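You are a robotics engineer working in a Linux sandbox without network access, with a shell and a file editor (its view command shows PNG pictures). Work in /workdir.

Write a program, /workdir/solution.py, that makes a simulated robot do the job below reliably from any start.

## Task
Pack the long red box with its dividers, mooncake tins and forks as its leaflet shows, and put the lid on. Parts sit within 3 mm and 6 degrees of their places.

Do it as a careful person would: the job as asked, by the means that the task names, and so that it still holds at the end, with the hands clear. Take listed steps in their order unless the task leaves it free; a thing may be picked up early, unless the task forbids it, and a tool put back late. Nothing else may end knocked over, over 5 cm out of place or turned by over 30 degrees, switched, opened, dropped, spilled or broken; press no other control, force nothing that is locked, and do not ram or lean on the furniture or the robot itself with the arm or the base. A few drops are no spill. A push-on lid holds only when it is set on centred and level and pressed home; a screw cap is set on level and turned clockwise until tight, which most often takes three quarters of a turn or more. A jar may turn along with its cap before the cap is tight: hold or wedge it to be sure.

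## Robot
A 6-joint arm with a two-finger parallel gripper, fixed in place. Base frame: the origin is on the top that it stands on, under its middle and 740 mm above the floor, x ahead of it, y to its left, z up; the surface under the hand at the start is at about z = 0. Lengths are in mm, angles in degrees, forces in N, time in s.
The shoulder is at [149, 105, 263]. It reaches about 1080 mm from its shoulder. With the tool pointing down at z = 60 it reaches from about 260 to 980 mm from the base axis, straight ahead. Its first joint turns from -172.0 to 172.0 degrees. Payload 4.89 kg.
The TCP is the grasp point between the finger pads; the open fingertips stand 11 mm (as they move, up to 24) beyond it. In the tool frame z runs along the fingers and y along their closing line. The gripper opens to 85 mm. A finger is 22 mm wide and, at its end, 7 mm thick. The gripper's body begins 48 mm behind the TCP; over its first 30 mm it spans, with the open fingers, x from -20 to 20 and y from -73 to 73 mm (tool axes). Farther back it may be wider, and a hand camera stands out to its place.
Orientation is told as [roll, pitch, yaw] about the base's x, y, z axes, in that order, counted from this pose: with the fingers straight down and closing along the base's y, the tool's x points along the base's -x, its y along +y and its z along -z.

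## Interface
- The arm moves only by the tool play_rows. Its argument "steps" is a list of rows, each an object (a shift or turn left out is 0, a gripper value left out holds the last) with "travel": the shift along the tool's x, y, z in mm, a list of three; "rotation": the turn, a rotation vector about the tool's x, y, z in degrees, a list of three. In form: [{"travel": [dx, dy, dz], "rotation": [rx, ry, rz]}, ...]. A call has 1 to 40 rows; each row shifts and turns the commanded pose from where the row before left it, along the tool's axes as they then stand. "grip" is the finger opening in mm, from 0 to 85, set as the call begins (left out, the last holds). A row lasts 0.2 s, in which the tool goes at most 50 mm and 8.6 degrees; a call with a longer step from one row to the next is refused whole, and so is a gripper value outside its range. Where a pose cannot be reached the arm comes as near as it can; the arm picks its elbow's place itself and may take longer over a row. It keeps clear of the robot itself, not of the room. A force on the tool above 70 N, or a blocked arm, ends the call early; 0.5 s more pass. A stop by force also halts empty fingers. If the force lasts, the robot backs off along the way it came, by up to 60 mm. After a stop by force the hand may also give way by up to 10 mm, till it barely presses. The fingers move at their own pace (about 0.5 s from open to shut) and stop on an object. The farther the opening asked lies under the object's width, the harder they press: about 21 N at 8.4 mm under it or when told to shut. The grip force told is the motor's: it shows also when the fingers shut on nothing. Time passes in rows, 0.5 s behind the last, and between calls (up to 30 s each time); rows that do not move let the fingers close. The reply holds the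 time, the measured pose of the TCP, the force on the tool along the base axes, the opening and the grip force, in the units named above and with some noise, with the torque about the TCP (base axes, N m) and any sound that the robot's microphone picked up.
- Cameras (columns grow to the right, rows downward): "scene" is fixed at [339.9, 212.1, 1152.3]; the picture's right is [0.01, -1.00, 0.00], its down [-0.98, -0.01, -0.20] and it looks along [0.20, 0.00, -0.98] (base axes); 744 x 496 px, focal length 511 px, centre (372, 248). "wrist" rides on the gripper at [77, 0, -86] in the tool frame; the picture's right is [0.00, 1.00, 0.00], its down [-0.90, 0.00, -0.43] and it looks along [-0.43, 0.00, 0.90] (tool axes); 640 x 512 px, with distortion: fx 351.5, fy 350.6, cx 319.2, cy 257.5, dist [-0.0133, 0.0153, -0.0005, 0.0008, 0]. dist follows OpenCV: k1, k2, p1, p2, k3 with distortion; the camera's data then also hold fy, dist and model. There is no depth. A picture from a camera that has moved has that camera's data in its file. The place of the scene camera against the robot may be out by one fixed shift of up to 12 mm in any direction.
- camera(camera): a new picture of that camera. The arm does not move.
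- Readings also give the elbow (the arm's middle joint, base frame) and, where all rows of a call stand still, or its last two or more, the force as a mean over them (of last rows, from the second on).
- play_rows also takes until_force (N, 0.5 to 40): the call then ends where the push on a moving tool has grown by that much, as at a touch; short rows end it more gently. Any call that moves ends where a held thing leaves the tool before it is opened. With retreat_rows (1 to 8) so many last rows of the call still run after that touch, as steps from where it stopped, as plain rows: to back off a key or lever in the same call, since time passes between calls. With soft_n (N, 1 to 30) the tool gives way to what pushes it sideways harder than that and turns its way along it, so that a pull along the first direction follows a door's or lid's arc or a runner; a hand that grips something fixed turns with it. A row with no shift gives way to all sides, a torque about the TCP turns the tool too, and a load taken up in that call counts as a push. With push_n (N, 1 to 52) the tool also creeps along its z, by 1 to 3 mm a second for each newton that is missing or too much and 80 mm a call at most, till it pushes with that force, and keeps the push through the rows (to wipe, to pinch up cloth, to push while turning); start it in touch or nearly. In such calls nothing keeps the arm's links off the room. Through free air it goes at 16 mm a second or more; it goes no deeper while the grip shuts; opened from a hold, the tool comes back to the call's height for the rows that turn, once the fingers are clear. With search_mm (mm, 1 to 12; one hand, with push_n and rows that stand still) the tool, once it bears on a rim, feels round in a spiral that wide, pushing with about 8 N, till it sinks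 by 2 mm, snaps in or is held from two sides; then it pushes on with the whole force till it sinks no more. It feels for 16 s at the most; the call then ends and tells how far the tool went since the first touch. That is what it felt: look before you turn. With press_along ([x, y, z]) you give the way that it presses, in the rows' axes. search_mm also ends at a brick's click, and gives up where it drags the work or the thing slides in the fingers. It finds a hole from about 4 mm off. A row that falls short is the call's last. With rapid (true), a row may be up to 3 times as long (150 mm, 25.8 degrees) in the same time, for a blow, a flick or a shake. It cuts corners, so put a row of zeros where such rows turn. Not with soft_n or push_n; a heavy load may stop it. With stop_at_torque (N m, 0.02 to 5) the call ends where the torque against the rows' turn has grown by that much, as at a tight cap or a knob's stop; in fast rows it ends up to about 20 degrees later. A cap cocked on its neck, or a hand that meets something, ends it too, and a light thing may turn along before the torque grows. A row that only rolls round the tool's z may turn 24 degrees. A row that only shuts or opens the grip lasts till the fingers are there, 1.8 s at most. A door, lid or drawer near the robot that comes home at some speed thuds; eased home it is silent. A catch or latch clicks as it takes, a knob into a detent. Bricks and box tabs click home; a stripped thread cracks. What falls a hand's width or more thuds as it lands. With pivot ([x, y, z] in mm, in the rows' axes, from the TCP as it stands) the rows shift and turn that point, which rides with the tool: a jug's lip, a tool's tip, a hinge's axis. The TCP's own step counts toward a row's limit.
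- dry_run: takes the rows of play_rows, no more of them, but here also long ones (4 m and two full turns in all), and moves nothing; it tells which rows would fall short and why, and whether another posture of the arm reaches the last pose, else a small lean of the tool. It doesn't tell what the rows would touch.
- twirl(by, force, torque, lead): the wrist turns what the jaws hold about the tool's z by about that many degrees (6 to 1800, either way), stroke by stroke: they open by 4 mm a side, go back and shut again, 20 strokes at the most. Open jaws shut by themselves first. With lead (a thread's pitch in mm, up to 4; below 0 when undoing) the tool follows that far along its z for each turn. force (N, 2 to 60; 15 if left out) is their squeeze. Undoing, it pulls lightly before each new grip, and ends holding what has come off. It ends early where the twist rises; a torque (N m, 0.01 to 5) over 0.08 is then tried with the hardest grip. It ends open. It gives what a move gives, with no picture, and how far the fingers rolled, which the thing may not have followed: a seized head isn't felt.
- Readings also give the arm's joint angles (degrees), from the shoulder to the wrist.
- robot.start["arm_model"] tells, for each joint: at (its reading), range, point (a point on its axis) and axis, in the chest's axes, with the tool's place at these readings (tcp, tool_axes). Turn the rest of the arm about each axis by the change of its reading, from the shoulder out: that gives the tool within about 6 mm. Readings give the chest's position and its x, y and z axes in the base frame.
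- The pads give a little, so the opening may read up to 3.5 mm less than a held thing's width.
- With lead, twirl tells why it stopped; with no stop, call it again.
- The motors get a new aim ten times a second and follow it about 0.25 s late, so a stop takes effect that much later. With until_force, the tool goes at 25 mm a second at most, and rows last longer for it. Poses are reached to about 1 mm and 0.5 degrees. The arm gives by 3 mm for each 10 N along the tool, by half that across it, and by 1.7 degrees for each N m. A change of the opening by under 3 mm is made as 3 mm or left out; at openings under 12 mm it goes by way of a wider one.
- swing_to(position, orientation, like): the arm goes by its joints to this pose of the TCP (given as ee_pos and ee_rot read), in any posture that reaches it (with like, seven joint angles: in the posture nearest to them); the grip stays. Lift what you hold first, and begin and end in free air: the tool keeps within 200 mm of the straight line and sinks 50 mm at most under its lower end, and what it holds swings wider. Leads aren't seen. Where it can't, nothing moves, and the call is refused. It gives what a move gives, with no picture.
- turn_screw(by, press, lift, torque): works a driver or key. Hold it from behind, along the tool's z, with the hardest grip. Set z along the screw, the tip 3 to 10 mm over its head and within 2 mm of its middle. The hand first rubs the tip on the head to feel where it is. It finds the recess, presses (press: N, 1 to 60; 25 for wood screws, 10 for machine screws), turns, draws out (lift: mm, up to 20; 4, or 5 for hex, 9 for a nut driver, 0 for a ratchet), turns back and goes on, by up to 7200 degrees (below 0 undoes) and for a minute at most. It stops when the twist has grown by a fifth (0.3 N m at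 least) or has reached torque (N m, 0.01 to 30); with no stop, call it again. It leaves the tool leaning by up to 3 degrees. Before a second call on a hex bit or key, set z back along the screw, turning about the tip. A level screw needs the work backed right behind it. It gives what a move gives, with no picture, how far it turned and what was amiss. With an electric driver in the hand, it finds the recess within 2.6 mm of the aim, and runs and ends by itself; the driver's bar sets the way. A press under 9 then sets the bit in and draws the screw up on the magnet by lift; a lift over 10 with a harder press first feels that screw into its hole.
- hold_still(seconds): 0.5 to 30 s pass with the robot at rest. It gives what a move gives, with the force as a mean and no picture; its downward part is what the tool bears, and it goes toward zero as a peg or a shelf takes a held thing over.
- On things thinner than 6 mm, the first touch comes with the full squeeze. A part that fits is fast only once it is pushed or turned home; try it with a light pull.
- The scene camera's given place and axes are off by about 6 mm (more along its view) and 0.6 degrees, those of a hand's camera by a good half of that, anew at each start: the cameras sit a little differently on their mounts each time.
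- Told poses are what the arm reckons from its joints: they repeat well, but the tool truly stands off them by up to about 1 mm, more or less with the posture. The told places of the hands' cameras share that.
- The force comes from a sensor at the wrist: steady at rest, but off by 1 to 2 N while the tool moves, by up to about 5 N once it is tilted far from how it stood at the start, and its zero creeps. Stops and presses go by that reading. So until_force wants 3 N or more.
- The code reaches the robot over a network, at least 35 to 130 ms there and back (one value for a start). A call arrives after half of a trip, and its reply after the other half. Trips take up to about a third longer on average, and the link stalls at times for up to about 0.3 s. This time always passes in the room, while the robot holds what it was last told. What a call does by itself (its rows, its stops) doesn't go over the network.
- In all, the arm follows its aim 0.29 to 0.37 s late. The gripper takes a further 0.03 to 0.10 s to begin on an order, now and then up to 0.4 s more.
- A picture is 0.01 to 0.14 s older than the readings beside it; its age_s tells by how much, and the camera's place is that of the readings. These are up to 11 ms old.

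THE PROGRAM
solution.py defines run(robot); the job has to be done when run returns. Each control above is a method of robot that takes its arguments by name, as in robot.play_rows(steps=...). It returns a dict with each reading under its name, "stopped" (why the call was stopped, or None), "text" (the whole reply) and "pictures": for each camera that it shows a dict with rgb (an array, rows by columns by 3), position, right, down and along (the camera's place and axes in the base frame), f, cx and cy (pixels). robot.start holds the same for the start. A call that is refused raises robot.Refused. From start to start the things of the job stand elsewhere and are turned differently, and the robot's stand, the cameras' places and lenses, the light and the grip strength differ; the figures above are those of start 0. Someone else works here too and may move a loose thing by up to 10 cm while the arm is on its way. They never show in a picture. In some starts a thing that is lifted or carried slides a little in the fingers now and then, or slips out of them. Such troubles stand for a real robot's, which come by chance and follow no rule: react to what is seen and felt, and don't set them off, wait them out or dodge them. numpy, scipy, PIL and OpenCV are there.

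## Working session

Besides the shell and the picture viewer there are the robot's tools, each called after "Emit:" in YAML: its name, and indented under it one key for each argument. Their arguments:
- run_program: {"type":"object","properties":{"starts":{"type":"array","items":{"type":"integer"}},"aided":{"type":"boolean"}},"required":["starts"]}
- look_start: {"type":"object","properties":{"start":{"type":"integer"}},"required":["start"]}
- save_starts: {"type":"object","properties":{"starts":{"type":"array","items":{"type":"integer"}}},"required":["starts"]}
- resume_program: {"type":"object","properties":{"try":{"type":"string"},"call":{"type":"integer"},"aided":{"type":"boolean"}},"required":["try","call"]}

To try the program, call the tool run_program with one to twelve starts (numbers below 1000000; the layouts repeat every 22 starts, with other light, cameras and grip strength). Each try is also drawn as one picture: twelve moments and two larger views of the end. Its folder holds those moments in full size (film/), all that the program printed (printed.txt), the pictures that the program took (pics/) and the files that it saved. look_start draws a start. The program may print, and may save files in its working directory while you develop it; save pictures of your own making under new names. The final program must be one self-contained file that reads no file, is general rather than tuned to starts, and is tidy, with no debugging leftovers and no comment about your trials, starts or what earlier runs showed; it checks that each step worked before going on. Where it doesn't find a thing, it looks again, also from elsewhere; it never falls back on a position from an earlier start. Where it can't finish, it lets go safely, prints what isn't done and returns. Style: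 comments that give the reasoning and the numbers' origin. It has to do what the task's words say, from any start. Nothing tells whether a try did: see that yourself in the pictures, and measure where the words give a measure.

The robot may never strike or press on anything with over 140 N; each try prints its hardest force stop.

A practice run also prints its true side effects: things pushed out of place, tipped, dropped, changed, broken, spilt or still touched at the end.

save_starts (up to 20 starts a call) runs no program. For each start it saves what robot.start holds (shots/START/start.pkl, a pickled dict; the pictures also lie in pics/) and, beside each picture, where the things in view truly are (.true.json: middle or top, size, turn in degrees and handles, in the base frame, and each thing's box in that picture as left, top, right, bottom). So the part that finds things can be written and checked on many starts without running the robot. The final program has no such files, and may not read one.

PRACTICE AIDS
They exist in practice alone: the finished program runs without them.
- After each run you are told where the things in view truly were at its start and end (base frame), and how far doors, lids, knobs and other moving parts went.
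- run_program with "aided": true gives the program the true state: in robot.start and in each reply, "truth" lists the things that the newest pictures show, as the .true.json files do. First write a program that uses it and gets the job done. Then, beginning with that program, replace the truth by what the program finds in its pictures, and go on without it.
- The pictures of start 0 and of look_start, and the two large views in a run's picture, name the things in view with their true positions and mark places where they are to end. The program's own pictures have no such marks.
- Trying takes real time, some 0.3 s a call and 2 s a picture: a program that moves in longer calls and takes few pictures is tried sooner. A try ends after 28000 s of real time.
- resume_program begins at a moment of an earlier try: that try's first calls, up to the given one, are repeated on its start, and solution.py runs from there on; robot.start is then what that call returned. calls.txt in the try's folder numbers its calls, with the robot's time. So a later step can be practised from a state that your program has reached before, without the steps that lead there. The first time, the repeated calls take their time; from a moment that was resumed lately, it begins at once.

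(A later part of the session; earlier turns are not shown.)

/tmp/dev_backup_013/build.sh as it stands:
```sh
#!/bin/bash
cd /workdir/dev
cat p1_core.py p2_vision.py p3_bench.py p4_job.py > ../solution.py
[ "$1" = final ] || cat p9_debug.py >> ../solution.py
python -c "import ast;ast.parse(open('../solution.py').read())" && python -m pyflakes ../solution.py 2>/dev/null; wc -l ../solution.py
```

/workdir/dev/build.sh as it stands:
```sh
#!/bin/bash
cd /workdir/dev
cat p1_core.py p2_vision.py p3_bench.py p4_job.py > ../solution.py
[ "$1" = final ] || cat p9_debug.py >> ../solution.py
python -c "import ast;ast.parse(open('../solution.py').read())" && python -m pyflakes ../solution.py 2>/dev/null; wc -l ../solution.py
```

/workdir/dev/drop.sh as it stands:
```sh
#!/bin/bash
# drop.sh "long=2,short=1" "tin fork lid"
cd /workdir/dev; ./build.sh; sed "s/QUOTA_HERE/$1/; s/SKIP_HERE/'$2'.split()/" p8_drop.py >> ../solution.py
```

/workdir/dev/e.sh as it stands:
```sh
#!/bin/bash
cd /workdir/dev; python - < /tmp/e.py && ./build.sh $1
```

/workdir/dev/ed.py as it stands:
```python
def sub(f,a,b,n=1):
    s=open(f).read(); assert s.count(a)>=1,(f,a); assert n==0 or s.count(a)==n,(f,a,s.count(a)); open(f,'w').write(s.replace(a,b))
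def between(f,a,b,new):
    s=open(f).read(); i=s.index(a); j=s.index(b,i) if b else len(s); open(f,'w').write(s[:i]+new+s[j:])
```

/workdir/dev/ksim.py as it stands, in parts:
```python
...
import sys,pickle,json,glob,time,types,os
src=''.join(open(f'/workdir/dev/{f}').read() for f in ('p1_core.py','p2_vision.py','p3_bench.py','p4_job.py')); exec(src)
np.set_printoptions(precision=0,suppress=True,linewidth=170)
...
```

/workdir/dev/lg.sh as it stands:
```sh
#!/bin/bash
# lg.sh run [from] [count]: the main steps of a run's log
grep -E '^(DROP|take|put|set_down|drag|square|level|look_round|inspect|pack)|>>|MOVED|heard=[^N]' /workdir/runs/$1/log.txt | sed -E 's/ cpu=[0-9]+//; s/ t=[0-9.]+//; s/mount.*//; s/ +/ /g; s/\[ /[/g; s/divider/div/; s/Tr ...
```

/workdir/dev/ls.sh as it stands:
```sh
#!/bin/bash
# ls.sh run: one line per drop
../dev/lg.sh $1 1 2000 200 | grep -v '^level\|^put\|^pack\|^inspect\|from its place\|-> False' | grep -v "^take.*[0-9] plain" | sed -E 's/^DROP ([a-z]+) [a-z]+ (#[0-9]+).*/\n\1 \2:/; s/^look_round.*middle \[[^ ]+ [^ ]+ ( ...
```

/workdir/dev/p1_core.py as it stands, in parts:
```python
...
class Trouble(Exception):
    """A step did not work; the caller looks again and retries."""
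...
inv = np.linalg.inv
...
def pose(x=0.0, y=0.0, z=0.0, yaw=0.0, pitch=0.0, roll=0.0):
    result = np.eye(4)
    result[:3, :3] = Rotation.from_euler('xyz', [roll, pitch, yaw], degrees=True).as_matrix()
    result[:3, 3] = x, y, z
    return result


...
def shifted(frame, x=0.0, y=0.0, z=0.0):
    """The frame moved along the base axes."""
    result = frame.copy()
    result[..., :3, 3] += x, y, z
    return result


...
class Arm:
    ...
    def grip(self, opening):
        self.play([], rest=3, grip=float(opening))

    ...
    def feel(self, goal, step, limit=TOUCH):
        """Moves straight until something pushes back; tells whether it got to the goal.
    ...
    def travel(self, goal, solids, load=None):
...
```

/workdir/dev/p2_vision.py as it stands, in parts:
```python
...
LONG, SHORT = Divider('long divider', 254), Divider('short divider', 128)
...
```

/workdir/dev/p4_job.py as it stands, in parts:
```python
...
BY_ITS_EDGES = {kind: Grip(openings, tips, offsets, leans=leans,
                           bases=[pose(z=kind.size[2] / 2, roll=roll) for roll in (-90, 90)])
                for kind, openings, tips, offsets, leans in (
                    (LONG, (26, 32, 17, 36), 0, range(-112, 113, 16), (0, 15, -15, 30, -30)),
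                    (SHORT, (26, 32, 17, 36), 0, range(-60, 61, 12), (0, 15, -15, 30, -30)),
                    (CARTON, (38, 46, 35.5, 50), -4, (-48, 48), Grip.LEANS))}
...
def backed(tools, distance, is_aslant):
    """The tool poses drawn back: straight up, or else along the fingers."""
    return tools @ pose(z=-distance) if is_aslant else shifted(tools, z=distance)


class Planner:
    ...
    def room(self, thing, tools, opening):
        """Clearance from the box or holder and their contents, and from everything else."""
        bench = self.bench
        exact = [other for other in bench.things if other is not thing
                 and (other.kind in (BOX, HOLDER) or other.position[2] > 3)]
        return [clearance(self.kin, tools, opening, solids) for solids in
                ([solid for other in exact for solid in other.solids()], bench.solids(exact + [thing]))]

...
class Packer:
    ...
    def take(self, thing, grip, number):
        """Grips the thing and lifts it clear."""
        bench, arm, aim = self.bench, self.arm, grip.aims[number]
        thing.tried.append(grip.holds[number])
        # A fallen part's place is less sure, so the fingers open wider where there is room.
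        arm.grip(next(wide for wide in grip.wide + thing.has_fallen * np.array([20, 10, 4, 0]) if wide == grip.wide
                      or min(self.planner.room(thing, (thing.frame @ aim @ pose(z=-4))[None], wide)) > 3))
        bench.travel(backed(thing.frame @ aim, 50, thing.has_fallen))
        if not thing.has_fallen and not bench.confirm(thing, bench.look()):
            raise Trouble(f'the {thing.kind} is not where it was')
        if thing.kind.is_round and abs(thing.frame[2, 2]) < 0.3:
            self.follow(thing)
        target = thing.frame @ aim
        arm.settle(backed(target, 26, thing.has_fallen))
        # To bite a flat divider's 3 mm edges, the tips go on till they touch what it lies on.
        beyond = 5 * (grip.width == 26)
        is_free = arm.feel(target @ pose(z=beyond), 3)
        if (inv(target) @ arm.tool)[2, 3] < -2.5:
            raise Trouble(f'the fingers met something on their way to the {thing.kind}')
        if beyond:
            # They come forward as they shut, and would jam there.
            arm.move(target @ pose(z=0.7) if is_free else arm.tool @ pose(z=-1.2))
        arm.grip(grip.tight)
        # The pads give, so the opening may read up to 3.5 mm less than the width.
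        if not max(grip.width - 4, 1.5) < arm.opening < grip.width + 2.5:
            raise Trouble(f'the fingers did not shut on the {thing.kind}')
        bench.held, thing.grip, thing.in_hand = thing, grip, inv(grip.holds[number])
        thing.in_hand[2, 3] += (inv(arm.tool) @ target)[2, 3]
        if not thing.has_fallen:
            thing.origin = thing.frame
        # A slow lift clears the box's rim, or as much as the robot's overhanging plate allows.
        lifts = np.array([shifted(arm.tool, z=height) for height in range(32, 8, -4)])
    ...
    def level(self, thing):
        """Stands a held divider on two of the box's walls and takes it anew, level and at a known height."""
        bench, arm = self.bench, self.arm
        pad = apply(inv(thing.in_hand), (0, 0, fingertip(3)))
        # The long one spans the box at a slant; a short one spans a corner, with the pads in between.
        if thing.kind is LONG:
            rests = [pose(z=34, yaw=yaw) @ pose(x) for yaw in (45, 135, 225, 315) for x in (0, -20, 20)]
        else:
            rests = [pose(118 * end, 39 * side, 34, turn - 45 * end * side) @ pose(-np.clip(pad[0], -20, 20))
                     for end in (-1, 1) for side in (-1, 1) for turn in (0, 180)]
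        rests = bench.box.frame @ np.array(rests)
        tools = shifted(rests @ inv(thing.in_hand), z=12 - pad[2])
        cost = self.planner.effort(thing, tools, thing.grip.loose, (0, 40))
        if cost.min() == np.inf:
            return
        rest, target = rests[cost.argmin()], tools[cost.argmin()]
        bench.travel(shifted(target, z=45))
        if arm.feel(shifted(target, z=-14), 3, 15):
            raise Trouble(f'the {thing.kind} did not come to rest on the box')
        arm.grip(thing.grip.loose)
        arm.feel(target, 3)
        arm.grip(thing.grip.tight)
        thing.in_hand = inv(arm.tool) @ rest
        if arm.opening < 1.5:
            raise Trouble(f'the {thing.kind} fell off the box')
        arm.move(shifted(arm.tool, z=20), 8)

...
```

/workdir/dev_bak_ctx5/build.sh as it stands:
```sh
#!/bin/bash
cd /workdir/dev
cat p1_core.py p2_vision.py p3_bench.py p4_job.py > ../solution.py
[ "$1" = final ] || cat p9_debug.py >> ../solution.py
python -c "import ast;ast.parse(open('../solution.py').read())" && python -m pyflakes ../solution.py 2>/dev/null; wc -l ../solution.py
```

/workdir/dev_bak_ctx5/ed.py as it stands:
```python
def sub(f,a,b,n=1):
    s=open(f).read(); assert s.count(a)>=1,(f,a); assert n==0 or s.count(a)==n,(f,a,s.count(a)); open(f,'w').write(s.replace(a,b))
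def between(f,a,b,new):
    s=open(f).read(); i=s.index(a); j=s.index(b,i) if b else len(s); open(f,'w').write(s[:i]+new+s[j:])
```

Emit:
run_program:
  starts: [56,57,58,59]
  aided: true

```text
start 56: the program ran to its end; ended at 1225 s after 541 calls; force stops 5, the hardest at 70 N; side effects: none; picture: runs/031_start56/film.png
truly, at the start (base frame, mm): long red box middle [413.0, 120.0, 17.0], turned -125.0 degrees; long gold divider middle [319.0, -102.0, 18.0], turned -56.0 degrees; short gold divider middle [248.0, -60.0, 18.0], turned -56.0 degrees; short gold divider middle [332.0, -184.0, 18.0], turned -56.0 degrees; short gold divider middle [304.0, -203.0, 18.0], turned -56.0 degrees; fork carton middle [215.0, -82.0, 28.0], turned -146.0 degrees; red mooncake tin middle [914.0, 217.0, 21.0], turned 103.0 degrees; red mooncake tin middle [744.0, 390.0, 21.0], turned 5.0 degrees; gold mooncake tin middle [661.0, 229.0, 21.0], turned 99.0 degrees; gold mooncake tin middle [1010.0, 100.0, 21.0], turned 36.0 degrees; green mooncake tin middle [603.0, 318.0, 21.0], turned -9.0 degrees; green mooncake tin middle [919.0, 40.0, 21.0], turned 16.0 degrees; blue mooncake tin middle [843.0, 144.0, 21.0], turned 104.0 degrees; blue mooncake tin middle [727.0, 150.0, 21.0], turned 153.0 degrees; long red lid middle [578.0, -41.0, 32.0], turned -132.0 degrees; gift set leaflet middle [704.0, -218.0, 133.0], turned -134.0 degrees
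truly, at the end (base frame, mm): long red box middle [414.0, 120.0, 17.0], turned -125.0 degrees; long gold divider middle [424.0, 133.0, 19.0], turned 55.0 degrees; short gold divider middle [424.0, 133.0, 19.0], turned -35.0 degrees; short gold divider middle [460.0, 186.0, 19.0], turned -35.0 degrees; short gold divider middle [341.0, -69.0, 14.0], turned -74.0 degrees; red mooncake tin middle [914.0, 217.0, 21.0], turned 103.0 degrees; red mooncake tin middle [744.0, 390.0, 21.0], turned 5.0 degrees; gold mooncake tin middle [661.0, 229.0, 21.0], turned 99.0 degrees; gold mooncake tin middle [1010.0, 100.0, 21.0], turned 36.0 degrees; green mooncake tin middle [603.0, 318.0, 21.0], turned -9.0 degrees; green mooncake tin middle [919.0, 40.0, 21.0], turned 16.0 degrees; blue mooncake tin middle [843.0, 144.0, 21.0], turned 104.0 degrees; blue mooncake tin middle [727.0, 150.0, 21.0], turned 153.0 degrees; long red lid middle [578.0, -41.0, 32.0], turned -132.0 degrees; divider holder middle [284.0, -126.0, 7.0], turned -146.0 degrees; lantern post middle [226.0, -255.0, 53.0], turned -135.0 degrees
FAILED too many tries
The box is packed and its lid is on.

start 57: the program ran to its end; ended at 894 s after 405 calls; force stops 0; side effects: none; picture: runs/031_start57/film.png
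truly, at the start (base frame, mm): long red box middle [476.0, -220.0, 17.0], turned -175.0 degrees; long gold divider middle [250.0, -327.0, 18.0], turned -84.0 degrees; short gold divider middle [207.0, -256.0, 18.0], turned -84.0 degrees; short gold divider middle [223.0, -406.0, 18.0], turned -84.0 degrees; short gold divider middle [188.0, -409.0, 18.0], turned -84.0 degrees; fork carton middle [167.0, -261.0, 28.0], turned -174.0 degrees; red mooncake tin middle [596.0, -79.0, 21.0], turned 71.0 degrees; red mooncake tin middle [680.0, -227.0, 21.0], turned -12.0 degrees; gold mooncake tin middle [826.0, -340.0, 21.0], turned 64.0 degrees; gold mooncake tin middle [1014.0, -374.0, 21.0], turned -55.0 degrees; green mooncake tin middle [679.0, -495.0, 21.0], turned -16.0 degrees; green mooncake tin middle [838.0, -244.0, 21.0], turned -82.0 degrees; blue mooncake tin middle [713.0, -396.0, 21.0], turned -76.0 degrees; blue mooncake tin middle [966.0, -477.0, 21.0], turned 116.0 degrees; long red lid middle [478.0, -451.0, 32.0], turned 179.0 degrees; lantern post middle [80.0, -410.0, 53.0], turned -180.0 degrees
truly, at the end (base frame, mm): long red box middle [477.0, -220.0, 17.0], turned -174.0 degrees; long gold divider middle [492.0, -218.0, 19.0], turned -174.0 degrees; short gold divider middle [493.0, -219.0, 19.0], turned 96.0 degrees; short gold divider middle [429.0, -224.0, 19.0], turned -84.0 degrees; short gold divider middle [556.0, -212.0, 19.0], turned 96.0 degrees; fork carton middle [167.0, -261.0, 28.0], turned -174.0 degrees; red mooncake tin middle [596.0, -79.0, 21.0], turned 71.0 degrees; red mooncake tin middle [680.0, -227.0, 21.0], turned -12.0 degrees; gold mooncake tin middle [826.0, -340.0, 21.0], turned 64.0 degrees; gold mooncake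 tin middle [1014.0, -374.0, 21.0], turned -55.0 degrees; green mooncake tin middle [679.0, -495.0, 21.0], turned -16.0 degrees; green mooncake tin middle [838.0, -244.0, 21.0], turned -82.0 degrees; blue mooncake tin middle [715.0, -394.0, 21.0], turned -76.0 degrees; blue mooncake tin middle [966.0, -477.0, 21.0], turned 116.0 degrees; long red lid middle [478.0, -451.0, 32.0], turned 179.0 degrees; divider holder middle [208.0, -332.0, 7.0], turned -174.0 degrees
The box is packed and its lid is on.

start 58: the program ran to its end; ended at 1441 s after 562 calls; force stops 0; side effects: none; picture: runs/031_start58/film.png
truly, at the start (base frame, mm): long red box middle [450.0, 269.0, 17.0], turned -174.0 degrees; long gold divider middle [373.0, -30.0, 18.0], turned -50.0 degrees; short gold divider middle [298.0, 6.0, 18.0], turned -50.0 degrees; short gold divider middle [394.0, -110.0, 18.0], turned -50.0 degrees; short gold divider middle [367.0, -132.0, 18.0], turned -50.0 degrees; fork carton middle [267.0, -20.0, 28.0], turned -140.0 degrees; red mooncake tin middle [779.0, 242.0, 21.0], turned 105.0 degrees; red mooncake tin middle [992.0, 284.0, 21.0], turned 28.0 degrees; gold mooncake tin middle [567.0, 476.0, 21.0], turned 93.0 degrees; gold mooncake tin middle [873.0, 377.0, 21.0], turned -43.0 degrees; green mooncake tin middle [928.0, 92.0, 21.0], turned 164.0 degrees; green mooncake tin middle [931.0, 223.0, 21.0], turned 72.0 degrees; blue mooncake tin middle [681.0, 412.0, 21.0], turned 78.0 degrees; blue mooncake tin middle [720.0, 318.0, 21.0], turned 84.0 degrees; long red lid middle [614.0, 49.0, 32.0], turned -142.0 degrees; gift set leaflet middle [745.0, -154.0, 133.0], turned -136.0 degrees
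truly, at the end (base frame, mm): long red box middle [450.0, 269.0, 17.0], turned -174.0 degrees; long gold divider middle [377.0, 72.0, 2.0], turned -53.0 degrees; short gold divider middle [299.0, 5.0, 18.0], turned -50.0 degrees; short gold divider middle [443.0, -33.0, 5.0], turned -69.0 degrees; short gold divider middle [369.0, -132.0, 18.0], turned -50.0 degrees; fork carton middle [269.0, -20.0, 28.0], turned -140.0 degrees; red mooncake tin middle [779.0, 242.0, 21.0], turned 105.0 degrees; red mooncake tin middle [992.0, 284.0, 21.0], turned 28.0 degrees; gold mooncake tin middle [567.0, 476.0, 21.0], turned 93.0 degrees; gold mooncake tin middle [873.0, 377.0, 21.0], turned -43.0 degrees; green mooncake tin middle [928.0, 92.0, 21.0], turned 164.0 degrees; green mooncake tin middle [931.0, 223.0, 21.0], turned 72.0 degrees; blue mooncake tin middle [681.0, 412.0, 21.0], turned 78.0 degrees; blue mooncake tin middle [720.0, 318.0, 21.0], turned 84.0 degrees; long red lid middle [614.0, 49.0, 32.0], turned -142.0 degrees; divider holder middle [343.0, -56.0, 7.0], turned -140.0 degrees
FAILED too many tries
FAILED too many tries
The box is packed and its lid is on.

start 59: the program ran to its end; ended at 1671 s after 602 calls; force stops 1, the hardest at 70 N; side effects: none; picture: runs/031_start59/film.png
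truly, at the start (base frame, mm): long red box middle [478.0, -229.0, 17.0], turned -3.0 degrees; long gold divider middle [240.0, -328.0, 18.0], turned -98.0 degrees; short gold divider middle [216.0, -249.0, 18.0], turned -98.0 degrees; short gold divider middle [194.0, -397.0, 18.0], turned -98.0 degrees; short gold divider middle [160.0, -392.0, 18.0], turned -98.0 degrees; fork carton middle [176.0, -243.0, 28.0], turned 172.0 degrees; red mooncake tin middle [967.0, -408.0, 21.0], turned -56.0 degrees; red mooncake tin middle [632.0, -74.0, 21.0], turned -112.0 degrees; gold mooncake tin middle [725.0, -163.0, 21.0], turned 146.0 degrees; gold mooncake tin middle [1010.0, -312.0, 21.0], turned 145.0 degrees; green mooncake tin middle [679.0, -434.0, 21.0], turned 89.0 degrees; green mooncake tin middle [852.0, -171.0, 21.0], turned 8.0 degrees; blue mooncake tin middle [856.0, -251.0, 21.0], turned -85.0 degrees; blue mooncake tin middle [779.0, -564.0, 21.0], turned 132.0 degrees; long red lid middle [473.0, -411.0, 32.0], turned -177.0 degrees
truly, at the end (base frame, mm): long red box middle [479.0, -230.0, 17.0], turned -3.0 degrees; long gold divider middle [463.0, -230.0, 19.0], turned -3.0 degrees; short gold divider middle [215.0, -249.0, 18.0], turned -99.0 degrees; short gold divider middle [271.0, -353.0, 3.0], turned -107.0 degrees; short gold divider middle [304.0, -284.0, 2.0], turned -68.0 degrees; fork carton middle [176.0, -243.0, 28.0], turned 171.0 degrees; red mooncake tin middle [967.0, -408.0, 21.0], turned -56.0 degrees; red mooncake tin middle [632.0, -74.0, 21.0], turned -112.0 degrees; gold mooncake tin middle [725.0, -163.0, 21.0], turned 146.0 degrees; gold mooncake tin middle [1010.0, -312.0, 21.0], turned 145.0 degrees; green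 mooncake tin middle [679.0, -434.0, 21.0], turned 89.0 degrees; green mooncake tin middle [852.0, -171.0, 21.0], turned 8.0 degrees; blue mooncake tin middle [856.0, -251.0, 21.0], turned -85.0 degrees; blue mooncake tin middle [779.0, -564.0, 21.0], turned 132.0 degrees; long red lid middle [473.0, -412.0, 32.0], turned -177.0 degrees; divider holder middle [197.0, -322.0, 7.0], turned 171.0 degrees
FAILED too many tries
FAILED too many tries
The box is packed and its lid is on.
```

```bash
cd /workdir/runs; for r in 56 57 58 59; do ../dev/ls.sh 031_start$r 600; done
```

```text
long #61:, z39.3/12, 
long #92:, z35.2/10, F70, SLIP, z46.6/6, F70, 
short #182:, z48./3, 
short #247:, z46.7/23, 
short #314:, z15.8/90, #327 edges 1, NOSHUT, z16./90, #349 edges 1, NOSHUT, z15.9/90, #371 edges 1, NOSHUT, z16./90, #393 edges 1, NOSHUT, z16./90, #415 edges 1, NOSHUT, z15.8/90, #437 edges 1, NOSHUT, z15.9/90, #459 edges 16, NOSHUT, z16.1/90, #481 edges 31, NOSHUT, z15.8/90, #503 edges 16, NOSHUT, z16.1/90, #525 edges 31, NOSHUT, FAILED too many tries, 


long #61:, z35.4/12, 
long #95:, z35.7/11, 
short #160:, z38.3/90, #175 scoop 61, 
short #227:, z7.5/110, #242 edges 20, down 90, z44.4/90, #270 scoop 51, short div fell off the box, z36.8/90, #301 scoop 50, 
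short #353:, z48.3/5, 

Mfork, 
long #67:, z33.2/11, 
long #99:, z2.6/90, #114 edges 0, NOSHUT, z2.9/90, #137 edges 0, NOSHUT, z3./90, #159 edges 0, NOSHUT, z2.7/90, #181 edges 0, NOSHUT, z2.7/90, #204 edges 0, NOSHUT, z2.9/90, #226 edges 0, NOSHUT, z2.6/90, #248 edges 0, NOSHUT, z2.7/90, #270 edges 0, NOSHUT, z2.9/90, #293 edges 0, NOSHUT, z2.5/90, #315 edges 0, NOSHUT, FAILED too many tries, 
short #342:, z10.8/90, #357 edges 3, NOSHUT, z11.3/90, #379 edges 3, NOSHUT, z11.3/90, #401 edges 2, NOSHUT, z11./90, #423 edges 12, NOSHUT, z11.1/90, #445 edges 3, NOSHUT, z11.3/90, #467 edges 3, NOSHUT, z6.8/90, #489 edges 1, NOSHUT, z6.2/90, #511 edges 1, NOSHUT, z6.5/90, #533 edges 1, NOSHUT, z6.7/90, #555 edges 1, MET, FAILED too many tries, 


long #64:, z32.3/8, 
long #98:, z34.3/10, F70, 
short #160:, z9.6/90, #175 edges 7, NOSHUT, z9.5/90, #197 edges 6, NOSHUT, z9.4/90, #219 edges 6, NOSHUT, z9.6/90, #241 edges 6, NOSHUT, z9.3/90, #263 edges 6, NOSHUT, z9.5/90, #285 edges 6, NOSHUT, z9.4/90, #305 edges 6, NOSHUT, z9.5/90, #327 edges 6, NOSHUT, z9.4/90, #349 edges 6, NOSHUT, z9.4/90, #371 edges 6, NOSHUT, FAILED too many tries, 
short #400:, z6.8/90, #415 edges 3, NOSHUT, z7.1/90, #437 edges 3, NOSHUT, z7.2/90, #456 edges 3, NOSHUT, z7./90, #478 edges 3, NOSHUT, z4.8/90, #500 edges 2, NOSHUT, z3.9/90, #522 edges 1, NOSHUT, z3.7/90, #544 edges 1, NOSHUT, z4.2/90, #566 edges 14, NOSHUT, z4.5/90, drag#588, short div cannot be reached, z4.4/90, drag#600, short div cannot be reached, FAILED too many tries, 
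```

```bash
cd /workdir/runs; grep -h -B2 "limit at 70" 026*/log.txt | grep play_rows | cut -c1-150; echo; grep -n -B3 -A2 "limit at 70" 031_start5[69]/log.txt | grep -v "fit\[" | cut -c13-190
```

```text
  #390 play_rows t=895.3 pos=[274.2, -215.4, 40.3] open=26.0 F=[1.1, 0.3, 3.7] stopped=stopped in row 2: the force on the tool passed its limit at 70 
  #217 play_rows t=454.4 pos=[243.6, -243.4, 20.8] open=52.5 F=[-0.3, 0.2, 1.0] stopped=stopped in row 13: FORCE heard=None []
  #218 play_rows t=455.7 pos=[243.8, -244.0, 23.9] open=25.9 F=[-0.9, 1.8, 0.3] stopped=stopped in row 3: the force on the tool passed its limit at 70

log.txt-158-look_round #107 [405.5  67.9  13. ] -> True long divider middle [416.7  80.5  35.2] tilt 10 yaw 53 cpu=45
log.txt-159-take #107 t=212.2 cpu=45 long divider at [414.4  80.   22.4] yaw 53.1 FALLEN tilt 10 plain hold [50.  -0.  35.4] yaw 180 lean 0 tool lean 10
log.txt-160-level #116 t=239.8 cpu=46 
log.txt:161:  #118 play_rows t=247.2 pos=[400.6, 189.5, 68.4] open=2.7 F=[-0.2, 0.3, 1.0] stopped=stopped in row 19: the force on the tool passed its limit at 70 N (the readings 
log.txt:162:  TROUBLE in level: a guarded move ended: stopped in row 19: the force on the tool passed its limit at 70 N (the readings are from after the stop); the commanded pose
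log.txt:163:  TROUBLE in take: a guarded move ended: stopped in row 19: the force on the tool passed its limit at 70 N (the readings are from after the stop); the commanded pose 
log.txt:164:  >> Trying again: a guarded move ended: stopped in row 19: the force on the tool passed its limit at 70 N (the readings are from after the stop); the commanded pose 
log.txt-165-recover #118 t=247.2 cpu=46 open 2.7 at [400.6 189.5  68.4]
log.txt-166-put #119 t=249.9 cpu=46 open 2.7 grip 37.8

log.txt-223-take #135 t=275.3 cpu=53 long divider at [405.7 121.9  33.6] yaw 83.3 FALLEN tilt 6 plain hold [-50.    0.   35.4] yaw 0 lean 0 tool lean 6
log.txt-224-level #144 t=298.1 cpu=53 
log.txt-225-  #146 play_rows t=304.7 pos=[418.8, 90.0, 70.0] open=2.7 F=[-0.7, -0.4, -0.1] stopped=stopped in row 19: FORCE heard=None []
log.txt:226:  #147 play_rows t=305.9 pos=[418.6, 90.1, 68.3] open=2.7 F=[-1.1, -0.7, -0.8] stopped=stopped in row 4: the force on the tool passed its limit at 70 N (the readings 
log.txt:227:  TROUBLE in level: a guarded move ended: stopped in row 4: the force on the tool passed its limit at 70 N (the readings are from after the stop); the commanded pose 
log.txt:228:  TROUBLE in take: a guarded move ended: stopped in row 4: the force on the tool passed its limit at 70 N (the readings are from after the stop); the commanded pose i
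log.txt:229:  >> Trying again: a guarded move ended: stopped in row 4: the force on the tool passed its limit at 70 N (the readings are from after the stop); the commanded pose i
log.txt-230-recover #147 t=305.9 cpu=53 open 2.7 at [418.6  90.1  68.3]
log.txt:231:  #148 play_rows t=306.5 pos=[418.5, 90.2, 68.5] open=2.7 F=[0.0, 0.0, -2.1] stopped=stopped in row 1: the force on the tool passed its limit at 70 N (the readings ar
log.txt-232-put #148 t=306.5 cpu=53 open 2.7 grip 37.4
log.txt-233-  #150 camera wrist p45

log.txt-639-look_round #393 [338.4 -70.2  15.9] -> True short divider middle [338.6 -70.1  16. ] tilt 90 yaw -80 cpu=120
log.txt-640-take #393 t=831.5 cpu=131 short divider at [351.4 -67.9  16. ] yaw -80.5 FALLEN tilt 90 edges hold [48. 24. 13.] yaw 0 lean 90 tool lean 1
log.txt:641:  #402 play_rows t=864.0 pos=[346.2, -118.1, 40.3] open=17.6 F=[0.9, -1.1, 2.9] stopped=stopped in row 1: the force on the tool passed its limit at 70 N (the readings
log.txt-642-  TROUBLE in take: the fingers did not shut on the short divider
log.txt-643-  >> Trying again: the fingers did not shut on the short divider

log.txt-748-look_round #437 [338.7 -69.9  16. ] -> True short divider middle [339.1 -69.5  15.8] tilt 90 yaw -80 cpu=152
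log.txt-749-take #437 t=946.6 cpu=163 short divider at [351.9 -67.2  15.8] yaw -79.8 FALLEN tilt 90 edges hold [48. 24. 13.] yaw 180 lean 90 tool lean 1
log.txt:750:  #446 play_rows t=976.7 pos=[347.1, -116.7, 40.0] open=17.3 F=[-1.1, -0.8, -0.3] stopped=stopped in row 1: the force on the tool passed its limit at 70 N (the readin
log.txt-751-  TROUBLE in take: the fingers did not shut on the short divider
log.txt-752-  >> Trying again: the fingers did not shut on the short divider

log.txt-163-take #113 t=231.0 cpu=64 long divider at [ 425.4 -261.4   21.5] yaw 10.8 FALLEN tilt 10 plain hold [50.  -0.  35.4] yaw 180 lean 0 tool lean 10
log.txt-164-level #122 t=266.5 cpu=64 
log.txt-165-  #124 play_rows t=273.8 pos=[529.8, -181.5, 69.0] open=2.9 F=[-0.2, -0.2, 0.5] stopped=stopped in row 19: FORCE heard=None []
log.txt:166:  #125 play_rows t=275.0 pos=[530.3, -181.6, 68.6] open=2.9 F=[0.3, -0.9, 0.8] stopped=stopped in row 4: the force on the tool passed its limit at 70 N (the readings 
log.txt:167:  TROUBLE in level: a guarded move ended: stopped in row 4: the force on the tool passed its limit at 70 N (the readings are from after the stop); the commanded pose 
log.txt:168:  TROUBLE in take: a guarded move ended: stopped in row 4: the force on the tool passed its limit at 70 N (the readings are from after the stop); the commanded pose i
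log.txt:169:  >> Trying again: a guarded move ended: stopped in row 4: the force on the tool passed its limit at 70 N (the readings are from after the stop); the commanded pose i
log.txt-170-recover #125 t=275.0 cpu=64 open 2.9 at [ 530.3 -181.6   68.6]
log.txt-171-put #126 t=277.7 cpu=64 open 2.9 grip 24.0
```

```bash
cd /workdir/dev; cat > /tmp/e.py <<'EOF'
from ed import *
between('p4_job.py',"        # A fallen part's place is less sure, so","        bench.travel(backed(thing.frame @ aim, 50","""        # A fallen part's place is less sure, so the fingers open wider where there is room.  Not so for
        # a flat divider: the tips come forward as they shut, and would jam on what it lies on.
        is_flat = grip is BY_ITS_EDGES[LONG] or grip is BY_ITS_EDGES[SHORT]
        spares = (20, 10, 4) if thing.has_fallen and not is_flat else ()
        deepest = (thing.frame @ aim @ pose(z=-4))[None]
        arm.grip(grip.wide + next((spare for spare in spares
                                   if min(self.planner.room(thing, deepest, grip.wide + spare)) > 3), 0))
""")
between('p4_job.py',"        # To bite a flat divider's 3 mm edges","        arm.grip(grip.tight)\n        # The pads give","""        # To bite a flat divider's 3 mm edges, the tips go on till they touch what it lies on.
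        arm.feel(target @ pose(z=5 * is_flat), 2 if is_flat else 3)
        if (inv(target) @ arm.tool)[2, 3] < -2.5:
            raise Trouble(f'the fingers met something on their way to the {thing.kind}')
""")
sub('p4_job.py',"(26, 32, 17, 36)","(26, 34, 17, 36)",2)
sub('p4_job.py',"""        bench.travel(shifted(target, z=45))
        if arm.feel(shifted(target, z=-14), 3, 15):
""","""        bench.travel(shifted(target, z=45))
        # It takes some 12 N to swing it level in the pads; the walls are hard, so this goes slowly.
        if arm.feel(shifted(target, z=-14), 1.5, 13):
""")
EOF
./e.sh; ./drop.sh "long=2,short=1" "tin fork lid"
```

```text
2422 ../solution.py
2422 ../solution.py
```

Emit:
run_program:
  starts: [56,58,59,60]
  aided: true

```text
start 56: the program ran to its end; ended at 794 s after 385 calls; force stops 1, the hardest at 70 N; side effects: none; picture: runs/032_start56/film.png
truly, at the start (base frame, mm): long red box middle [413.0, 120.0, 17.0], turned -125.0 degrees; long gold divider middle [319.0, -102.0, 18.0], turned -56.0 degrees; short gold divider middle [248.0, -60.0, 18.0], turned -56.0 degrees; short gold divider middle [332.0, -184.0, 18.0], turned -56.0 degrees; short gold divider middle [304.0, -203.0, 18.0], turned -56.0 degrees; fork carton middle [215.0, -82.0, 28.0], turned -146.0 degrees; red mooncake tin middle [914.0, 217.0, 21.0], turned 103.0 degrees; red mooncake tin middle [744.0, 390.0, 21.0], turned 5.0 degrees; gold mooncake tin middle [661.0, 229.0, 21.0], turned 99.0 degrees; gold mooncake tin middle [1010.0, 100.0, 21.0], turned 36.0 degrees; green mooncake tin middle [603.0, 318.0, 21.0], turned -9.0 degrees; green mooncake tin middle [919.0, 40.0, 21.0], turned 16.0 degrees; blue mooncake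 tin middle [843.0, 144.0, 21.0], turned 104.0 degrees; blue mooncake tin middle [727.0, 150.0, 21.0], turned 153.0 degrees; long red lid middle [578.0, -41.0, 32.0], turned -132.0 degrees; gift set leaflet middle [704.0, -218.0, 133.0], turned -134.0 degrees
truly, at the end (base frame, mm): long red box middle [417.0, 118.0, 17.0], turned -125.0 degrees; long gold divider middle [426.0, 131.0, 19.0], turned 55.0 degrees; short gold divider middle [463.0, 183.0, 19.0], turned -34.0 degrees; short gold divider middle [426.0, 130.0, 19.0], turned -36.0 degrees; short gold divider middle [388.0, 78.0, 19.0], turned -35.0 degrees; fork carton middle [215.0, -82.0, 28.0], turned -146.0 degrees; red mooncake tin middle [914.0, 217.0, 21.0], turned 103.0 degrees; red mooncake tin middle [744.0, 390.0, 21.0], turned 5.0 degrees; gold mooncake tin middle [661.0, 229.0, 21.0], turned 99.0 degrees; gold mooncake tin middle [1010.0, 100.0, 21.0], turned 36.0 degrees; green mooncake tin middle [603.0, 318.0, 21.0], turned -9.0 degrees; green mooncake tin middle [919.0, 40.0, 21.0], turned 16.0 degrees; blue mooncake tin middle [843.0, 144.0, 21.0], turned 104.0 degrees; blue mooncake tin middle [727.0, 150.0, 21.0], turned 153.0 degrees; long red lid middle [578.0, -41.0, 32.0], turned -132.0 degrees; divider holder middle [284.0, -126.0, 7.0], turned -146.0 degrees
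The box is packed and its lid is on.

start 58: the program ran to its end; ended at 1064 s after 467 calls; force stops 1, the hardest at 70 N; side effects: none; picture: runs/032_start58/film.png
truly, at the start (base frame, mm): long red box middle [450.0, 269.0, 17.0], turned -174.0 degrees; long gold divider middle [373.0, -30.0, 18.0], turned -50.0 degrees; short gold divider middle [298.0, 6.0, 18.0], turned -50.0 degrees; short gold divider middle [394.0, -110.0, 18.0], turned -50.0 degrees; short gold divider middle [367.0, -132.0, 18.0], turned -50.0 degrees; fork carton middle [267.0, -20.0, 28.0], turned -140.0 degrees; red mooncake tin middle [779.0, 242.0, 21.0], turned 105.0 degrees; red mooncake tin middle [992.0, 284.0, 21.0], turned 28.0 degrees; gold mooncake tin middle [567.0, 476.0, 21.0], turned 93.0 degrees; gold mooncake tin middle [873.0, 377.0, 21.0], turned -43.0 degrees; green mooncake tin middle [928.0, 92.0, 21.0], turned 164.0 degrees; green mooncake tin middle [931.0, 223.0, 21.0], turned 72.0 degrees; blue mooncake tin middle [681.0, 412.0, 21.0], turned 78.0 degrees; blue mooncake tin middle [720.0, 318.0, 21.0], turned 84.0 degrees; long red lid middle [614.0, 49.0, 32.0], turned -142.0 degrees; gift set leaflet middle [745.0, -154.0, 133.0], turned -136.0 degrees
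truly, at the end (base frame, mm): long red box middle [454.0, 271.0, 17.0], turned -174.0 degrees; long gold divider middle [470.0, 273.0, 19.0], turned 6.0 degrees; short gold divider middle [535.0, 280.0, 19.0], turned -84.0 degrees; short gold divider middle [406.0, 265.0, 19.0], turned -84.0 degrees; short gold divider middle [470.0, 272.0, 19.0], turned -84.0 degrees; fork carton middle [267.0, -20.0, 28.0], turned -140.0 degrees; red mooncake tin middle [779.0, 242.0, 21.0], turned 105.0 degrees; red mooncake tin middle [992.0, 284.0, 21.0], turned 28.0 degrees; gold mooncake tin middle [567.0, 475.0, 21.0], turned 93.0 degrees; gold mooncake tin middle [873.0, 377.0, 21.0], turned -43.0 degrees; green mooncake tin middle [928.0, 92.0, 21.0], turned 164.0 degrees; green mooncake tin middle [931.0, 223.0, 21.0], turned 72.0 degrees; blue mooncake tin middle [681.0, 412.0, 21.0], turned 78.0 degrees; blue mooncake tin middle [723.0, 316.0, 21.0], turned 84.0 degrees; long red lid middle [614.0, 49.0, 32.0], turned -142.0 degrees; divider holder middle [341.0, -56.0, 7.0], turned -140.0 degrees
The box is packed and its lid is on.

start 59: the program ran to its end; ended at 842 s after 363 calls; force stops 0; side effects: none; picture: runs/032_start59/film.png
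truly, at the start (base frame, mm): long red box middle [478.0, -229.0, 17.0], turned -3.0 degrees; long gold divider middle [240.0, -328.0, 18.0], turned -98.0 degrees; short gold divider middle [216.0, -249.0, 18.0], turned -98.0 degrees; short gold divider middle [194.0, -397.0, 18.0], turned -98.0 degrees; short gold divider middle [160.0, -392.0, 18.0], turned -98.0 degrees; fork carton middle [176.0, -243.0, 28.0], turned 172.0 degrees; red mooncake tin middle [967.0, -408.0, 21.0], turned -56.0 degrees; red mooncake tin middle [632.0, -74.0, 21.0], turned -112.0 degrees; gold mooncake tin middle [725.0, -163.0, 21.0], turned 146.0 degrees; gold mooncake tin middle [1010.0, -312.0, 21.0], turned 145.0 degrees; green mooncake tin middle [679.0, -434.0, 21.0], turned 89.0 degrees; green mooncake tin middle [852.0, -171.0, 21.0], turned 8.0 degrees; blue mooncake tin middle [856.0, -251.0, 21.0], turned -85.0 degrees; blue mooncake tin middle [779.0, -564.0, 21.0], turned 132.0 degrees; long red lid middle [473.0, -411.0, 32.0], turned -177.0 degrees
truly, at the end (base frame, mm): long red box middle [480.0, -233.0, 17.0], turned -3.0 degrees; long gold divider middle [464.0, -232.0, 19.0], turned 177.0 degrees; short gold divider middle [464.0, -231.0, 19.0], turned -93.0 degrees; short gold divider middle [528.0, -235.0, 19.0], turned 87.0 degrees; short gold divider middle [400.0, -228.0, 19.0], turned -92.0 degrees; fork carton middle [176.0, -243.0, 28.0], turned 172.0 degrees; red mooncake tin middle [967.0, -408.0, 21.0], turned -56.0 degrees; red mooncake tin middle [632.0, -74.0, 21.0], turned -112.0 degrees; gold mooncake tin middle [725.0, -163.0, 21.0], turned 146.0 degrees; gold mooncake tin middle [1010.0, -312.0, 21.0], turned 145.0 degrees; green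 mooncake tin middle [679.0, -434.0, 21.0], turned 89.0 degrees; green mooncake tin middle [852.0, -171.0, 21.0], turned 8.0 degrees; blue mooncake tin middle [856.0, -251.0, 21.0], turned -85.0 degrees; blue mooncake tin middle [779.0, -564.0, 21.0], turned 132.0 degrees; long red lid middle [473.0, -412.0, 32.0], turned -177.0 degrees; divider holder middle [198.0, -322.0, 7.0], turned 172.0 degrees
The box is packed and its lid is on.

start 60: the program ran to its end; ended at 1173 s after 513 calls; force stops 0; side effects: none; picture: runs/032_start60/film.png
truly, at the start (base frame, mm): long red box middle [179.0, 498.0, 17.0], turned 68.0 degrees; long gold divider middle [329.0, 181.0, 18.0], turned -1.0 degrees; short gold divider middle [253.0, 147.0, 18.0], turned -1.0 degrees; short gold divider middle [403.0, 144.0, 18.0], turned -1.0 degrees; short gold divider middle [403.0, 109.0, 18.0], turned -1.0 degrees; fork carton middle [322.0, 48.0, 19.0], turned 95.0 degrees; red mooncake tin middle [364.0, 753.0, 21.0], turned -120.0 degrees; red mooncake tin middle [109.0, 726.0, 21.0], turned -178.0 degrees; gold mooncake tin middle [255.0, 843.0, 21.0], turned -31.0 degrees; gold mooncake tin middle [702.0, 804.0, 21.0], turned -114.0 degrees; green mooncake tin middle [451.0, 774.0, 21.0], turned 69.0 degrees; green mooncake tin middle [624.0, 779.0, 21.0], turned -84.0 degrees; blue mooncake tin middle [433.0, 623.0, 21.0], turned 130.0 degrees; blue mooncake tin middle [602.0, 631.0, 21.0], turned 154.0 degrees; long red lid middle [418.0, 401.0, 32.0], turned -92.0 degrees; gift set leaflet middle [643.0, 323.0, 133.0], turned -95.0 degrees
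truly, at the end (base frame, mm): long red box middle [134.0, 538.0, 17.0], turned 97.0 degrees; long gold divider middle [136.0, 522.0, 19.0], turned -83.0 degrees; short gold divider middle [143.0, 458.0, 19.0], turned -174.0 degrees; short gold divider middle [129.0, 586.0, 19.0], turned -174.0 degrees; short gold divider middle [136.0, 522.0, 19.0], turned -173.0 degrees; fork carton middle [322.0, 48.0, 19.0], turned 95.0 degrees; red mooncake tin middle [364.0, 753.0, 21.0], turned -120.0 degrees; red mooncake tin middle [109.0, 727.0, 21.0], turned -178.0 degrees; gold mooncake tin middle [255.0, 843.0, 21.0], turned -31.0 degrees; gold mooncake tin middle [702.0, 804.0, 21.0], turned -114.0 degrees; green mooncake tin middle [451.0, 774.0, 21.0], turned 69.0 degrees; green mooncake tin middle [624.0, 779.0, 21.0], turned -84.0 degrees; blue mooncake tin middle [434.0, 621.0, 21.0], turned 130.0 degrees; blue mooncake tin middle [602.0, 631.0, 21.0], turned 154.0 degrees; long red lid middle [418.0, 401.0, 32.0], turned -92.0 degrees; divider holder middle [328.0, 139.0, 7.0], turned -91.0 degrees
The box is packed and its lid is on.
```

```bash
cd /workdir/runs; for r in 56 58 59 60; do ../dev/ls.sh 032_start$r 600; done; grep -n -B3 "stopped=.*limit at 70" 032*/log.txt | grep -v "fit\[" | cut -c13-170; grep -n MOVED 032_start60/log.txt
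```

```text
long #61:, z39.6/12, 
long #97:, z35.4/10, F70, 
short #159:, z34.7/3, 
short #224:, z23.8/90, #239 edges 16, NOSHUT, z21.1/90, #260 edges 14, NOSHUT, z19.7/15, 
short #333:, z26.4/1, 


long #67:, z25.2/90, #82 scoop 53, 
long #98:, z36.3/12, F70, 
short #158:, z14.9/2, 
short #219:, z8.7/90, #234 edges 5, NOSHUT, z8.3/90, #256 edges 5, NOSHUT, z2.4/90, #278 edges 0, down 90, z43.9/90, #304 scoop 51, short div fell off the box, z31.1/90, #334 edges 20, down 90, z43.7/90, #361 scoop 61, 
short #413:, z26.9/2, 


long #67:, z29.6/33, 
long #101:, z34.4/12, 
short #164:, z15.4/1, 
short #225:, z37.4/90, #238 scoop 60, 
short #290:, z28.9/90, #303 edges 8, NOSHUT, z31.8/65, 


long #88:, z33.9/11, 
long #122:, z18.2/8, long div did not come to rest on the box, Mbox, box was not where it had been, CAUGHT, SLIP, z35.4/7, 
short #282:, z2.1/90, #298 edges 0, down 90, z43.5/90, #324 scoop 51, short div did not come to rest on the box, box was not where it had been, short div fell off the box, z36.5/90, #380 edges 1, down 90, z45.1/90, #407 scoop 70, 
short #459:, z31.6/14, 

log.txt-162-level #121 t=249.6 cpu=45 
log.txt-163-  #123 play_rows t=260.5 pos=[400.5, 189.3, 69.9] open=2.7 F=[1.1, 0.0, 3.7] stopped=stopped in row 36: FORCE heard=None []
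log.txt-164-  #124 play_rows t=261.7 pos=[400.2, 189.1, 68.3] open=2.7 F=[-0.6, -0.3, 1.0] stopped=stopped in row 3: FORCE heard=None []
log.txt:165:  #125 play_rows t=263.0 pos=[400.3, 189.1, 67.8] open=2.7 F=[-0.4, -0.6, -0.4] stopped=stopped in row 4: the force on the tool passed its limit a

log.txt-161-look_round #113 [397.   74.1  13. ] -> True long divider middle [392.   84.1  36.3] tilt 12 yaw -50 cpu=47
log.txt-162-take #113 t=239.7 cpu=47 long divider at [394.5  83.   23.6] yaw -49.9 FALLEN tilt 12 plain hold [42.5 -0.  36.4] yaw 180 lean 6 tool lean 7
log.txt-163-level #122 t=263.4 cpu=47 
log.txt:164:  #124 play_rows t=274.0 pos=[498.5, 228.6, 69.2] open=3.2 F=[-2.0, 0.5, 3.6] stopped=stopped in row 34: the force on the tool passed its limit at
194:  MOVED box [20.  59.9  0.  -0.  -0.  28.3]
```

```bash
cd /workdir/dev; ./build.sh; cp -r /workdir/dev /workdir/dev_bak_ctx7; cat an3.py | head -30 | cut -c1-200
```

```text
2422 ../solution.py
# true errors of the packed parts in the box frame (last picture in which both part and box show)
import sys,pickle,numpy as np
from lib import *
exec(open('p3_bench.py').read()+open('p4_job.py').read())
np.set_printoptions(precision=1,suppress=True,linewidth=170)
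A=[]
for run in sys.argv[1:]:
    run=os.path.basename(run); V=pickle.load(open(f'/workdir/runs/{run}/views.pkl','rb')); E={}; box=None
    for v in V:
        T=truths(v.get('truth') or [])
        for k,f in T:
            if k is BOX: box=f
        if box is None: continue
        for n,(kind,place) in enumerate(DIVIDERS+CONTENTS):
            for (k,f),t in zip(T,[t for t in v['truth'] if t['name'] in KN]):
                d=inv(box@place)@f
                if k is kind and norm(d[:3,3])<12 and not(v['held'] and v['things'][v['held'][0]][0]==k.name):
                    e=(inv(box)@f)[:2,3]-place[:2,3]; y=wrap(yaw_of(d)); y=wrap(2*y)/2 if isinstance(k,Divider) else y
                    E.setdefault(n,[]).append([*e,y,t['tilt']])
    last={n:np.mean(e[-3:],0) for n,e in E.items()}
    if last:
        print(run,len(last),'max mm',' '.join(f'{norm(last[n][:2]):.1f}' for n in sorted(last)),'deg',round(max(np.abs(e[2:]).max() for e in last.values())))
        A+=[e[:2] for n,e in last.items() if 4<=n<12]
A=np.array(A); print('tins mean',A.mean(0),'sd',A.std(0))
```

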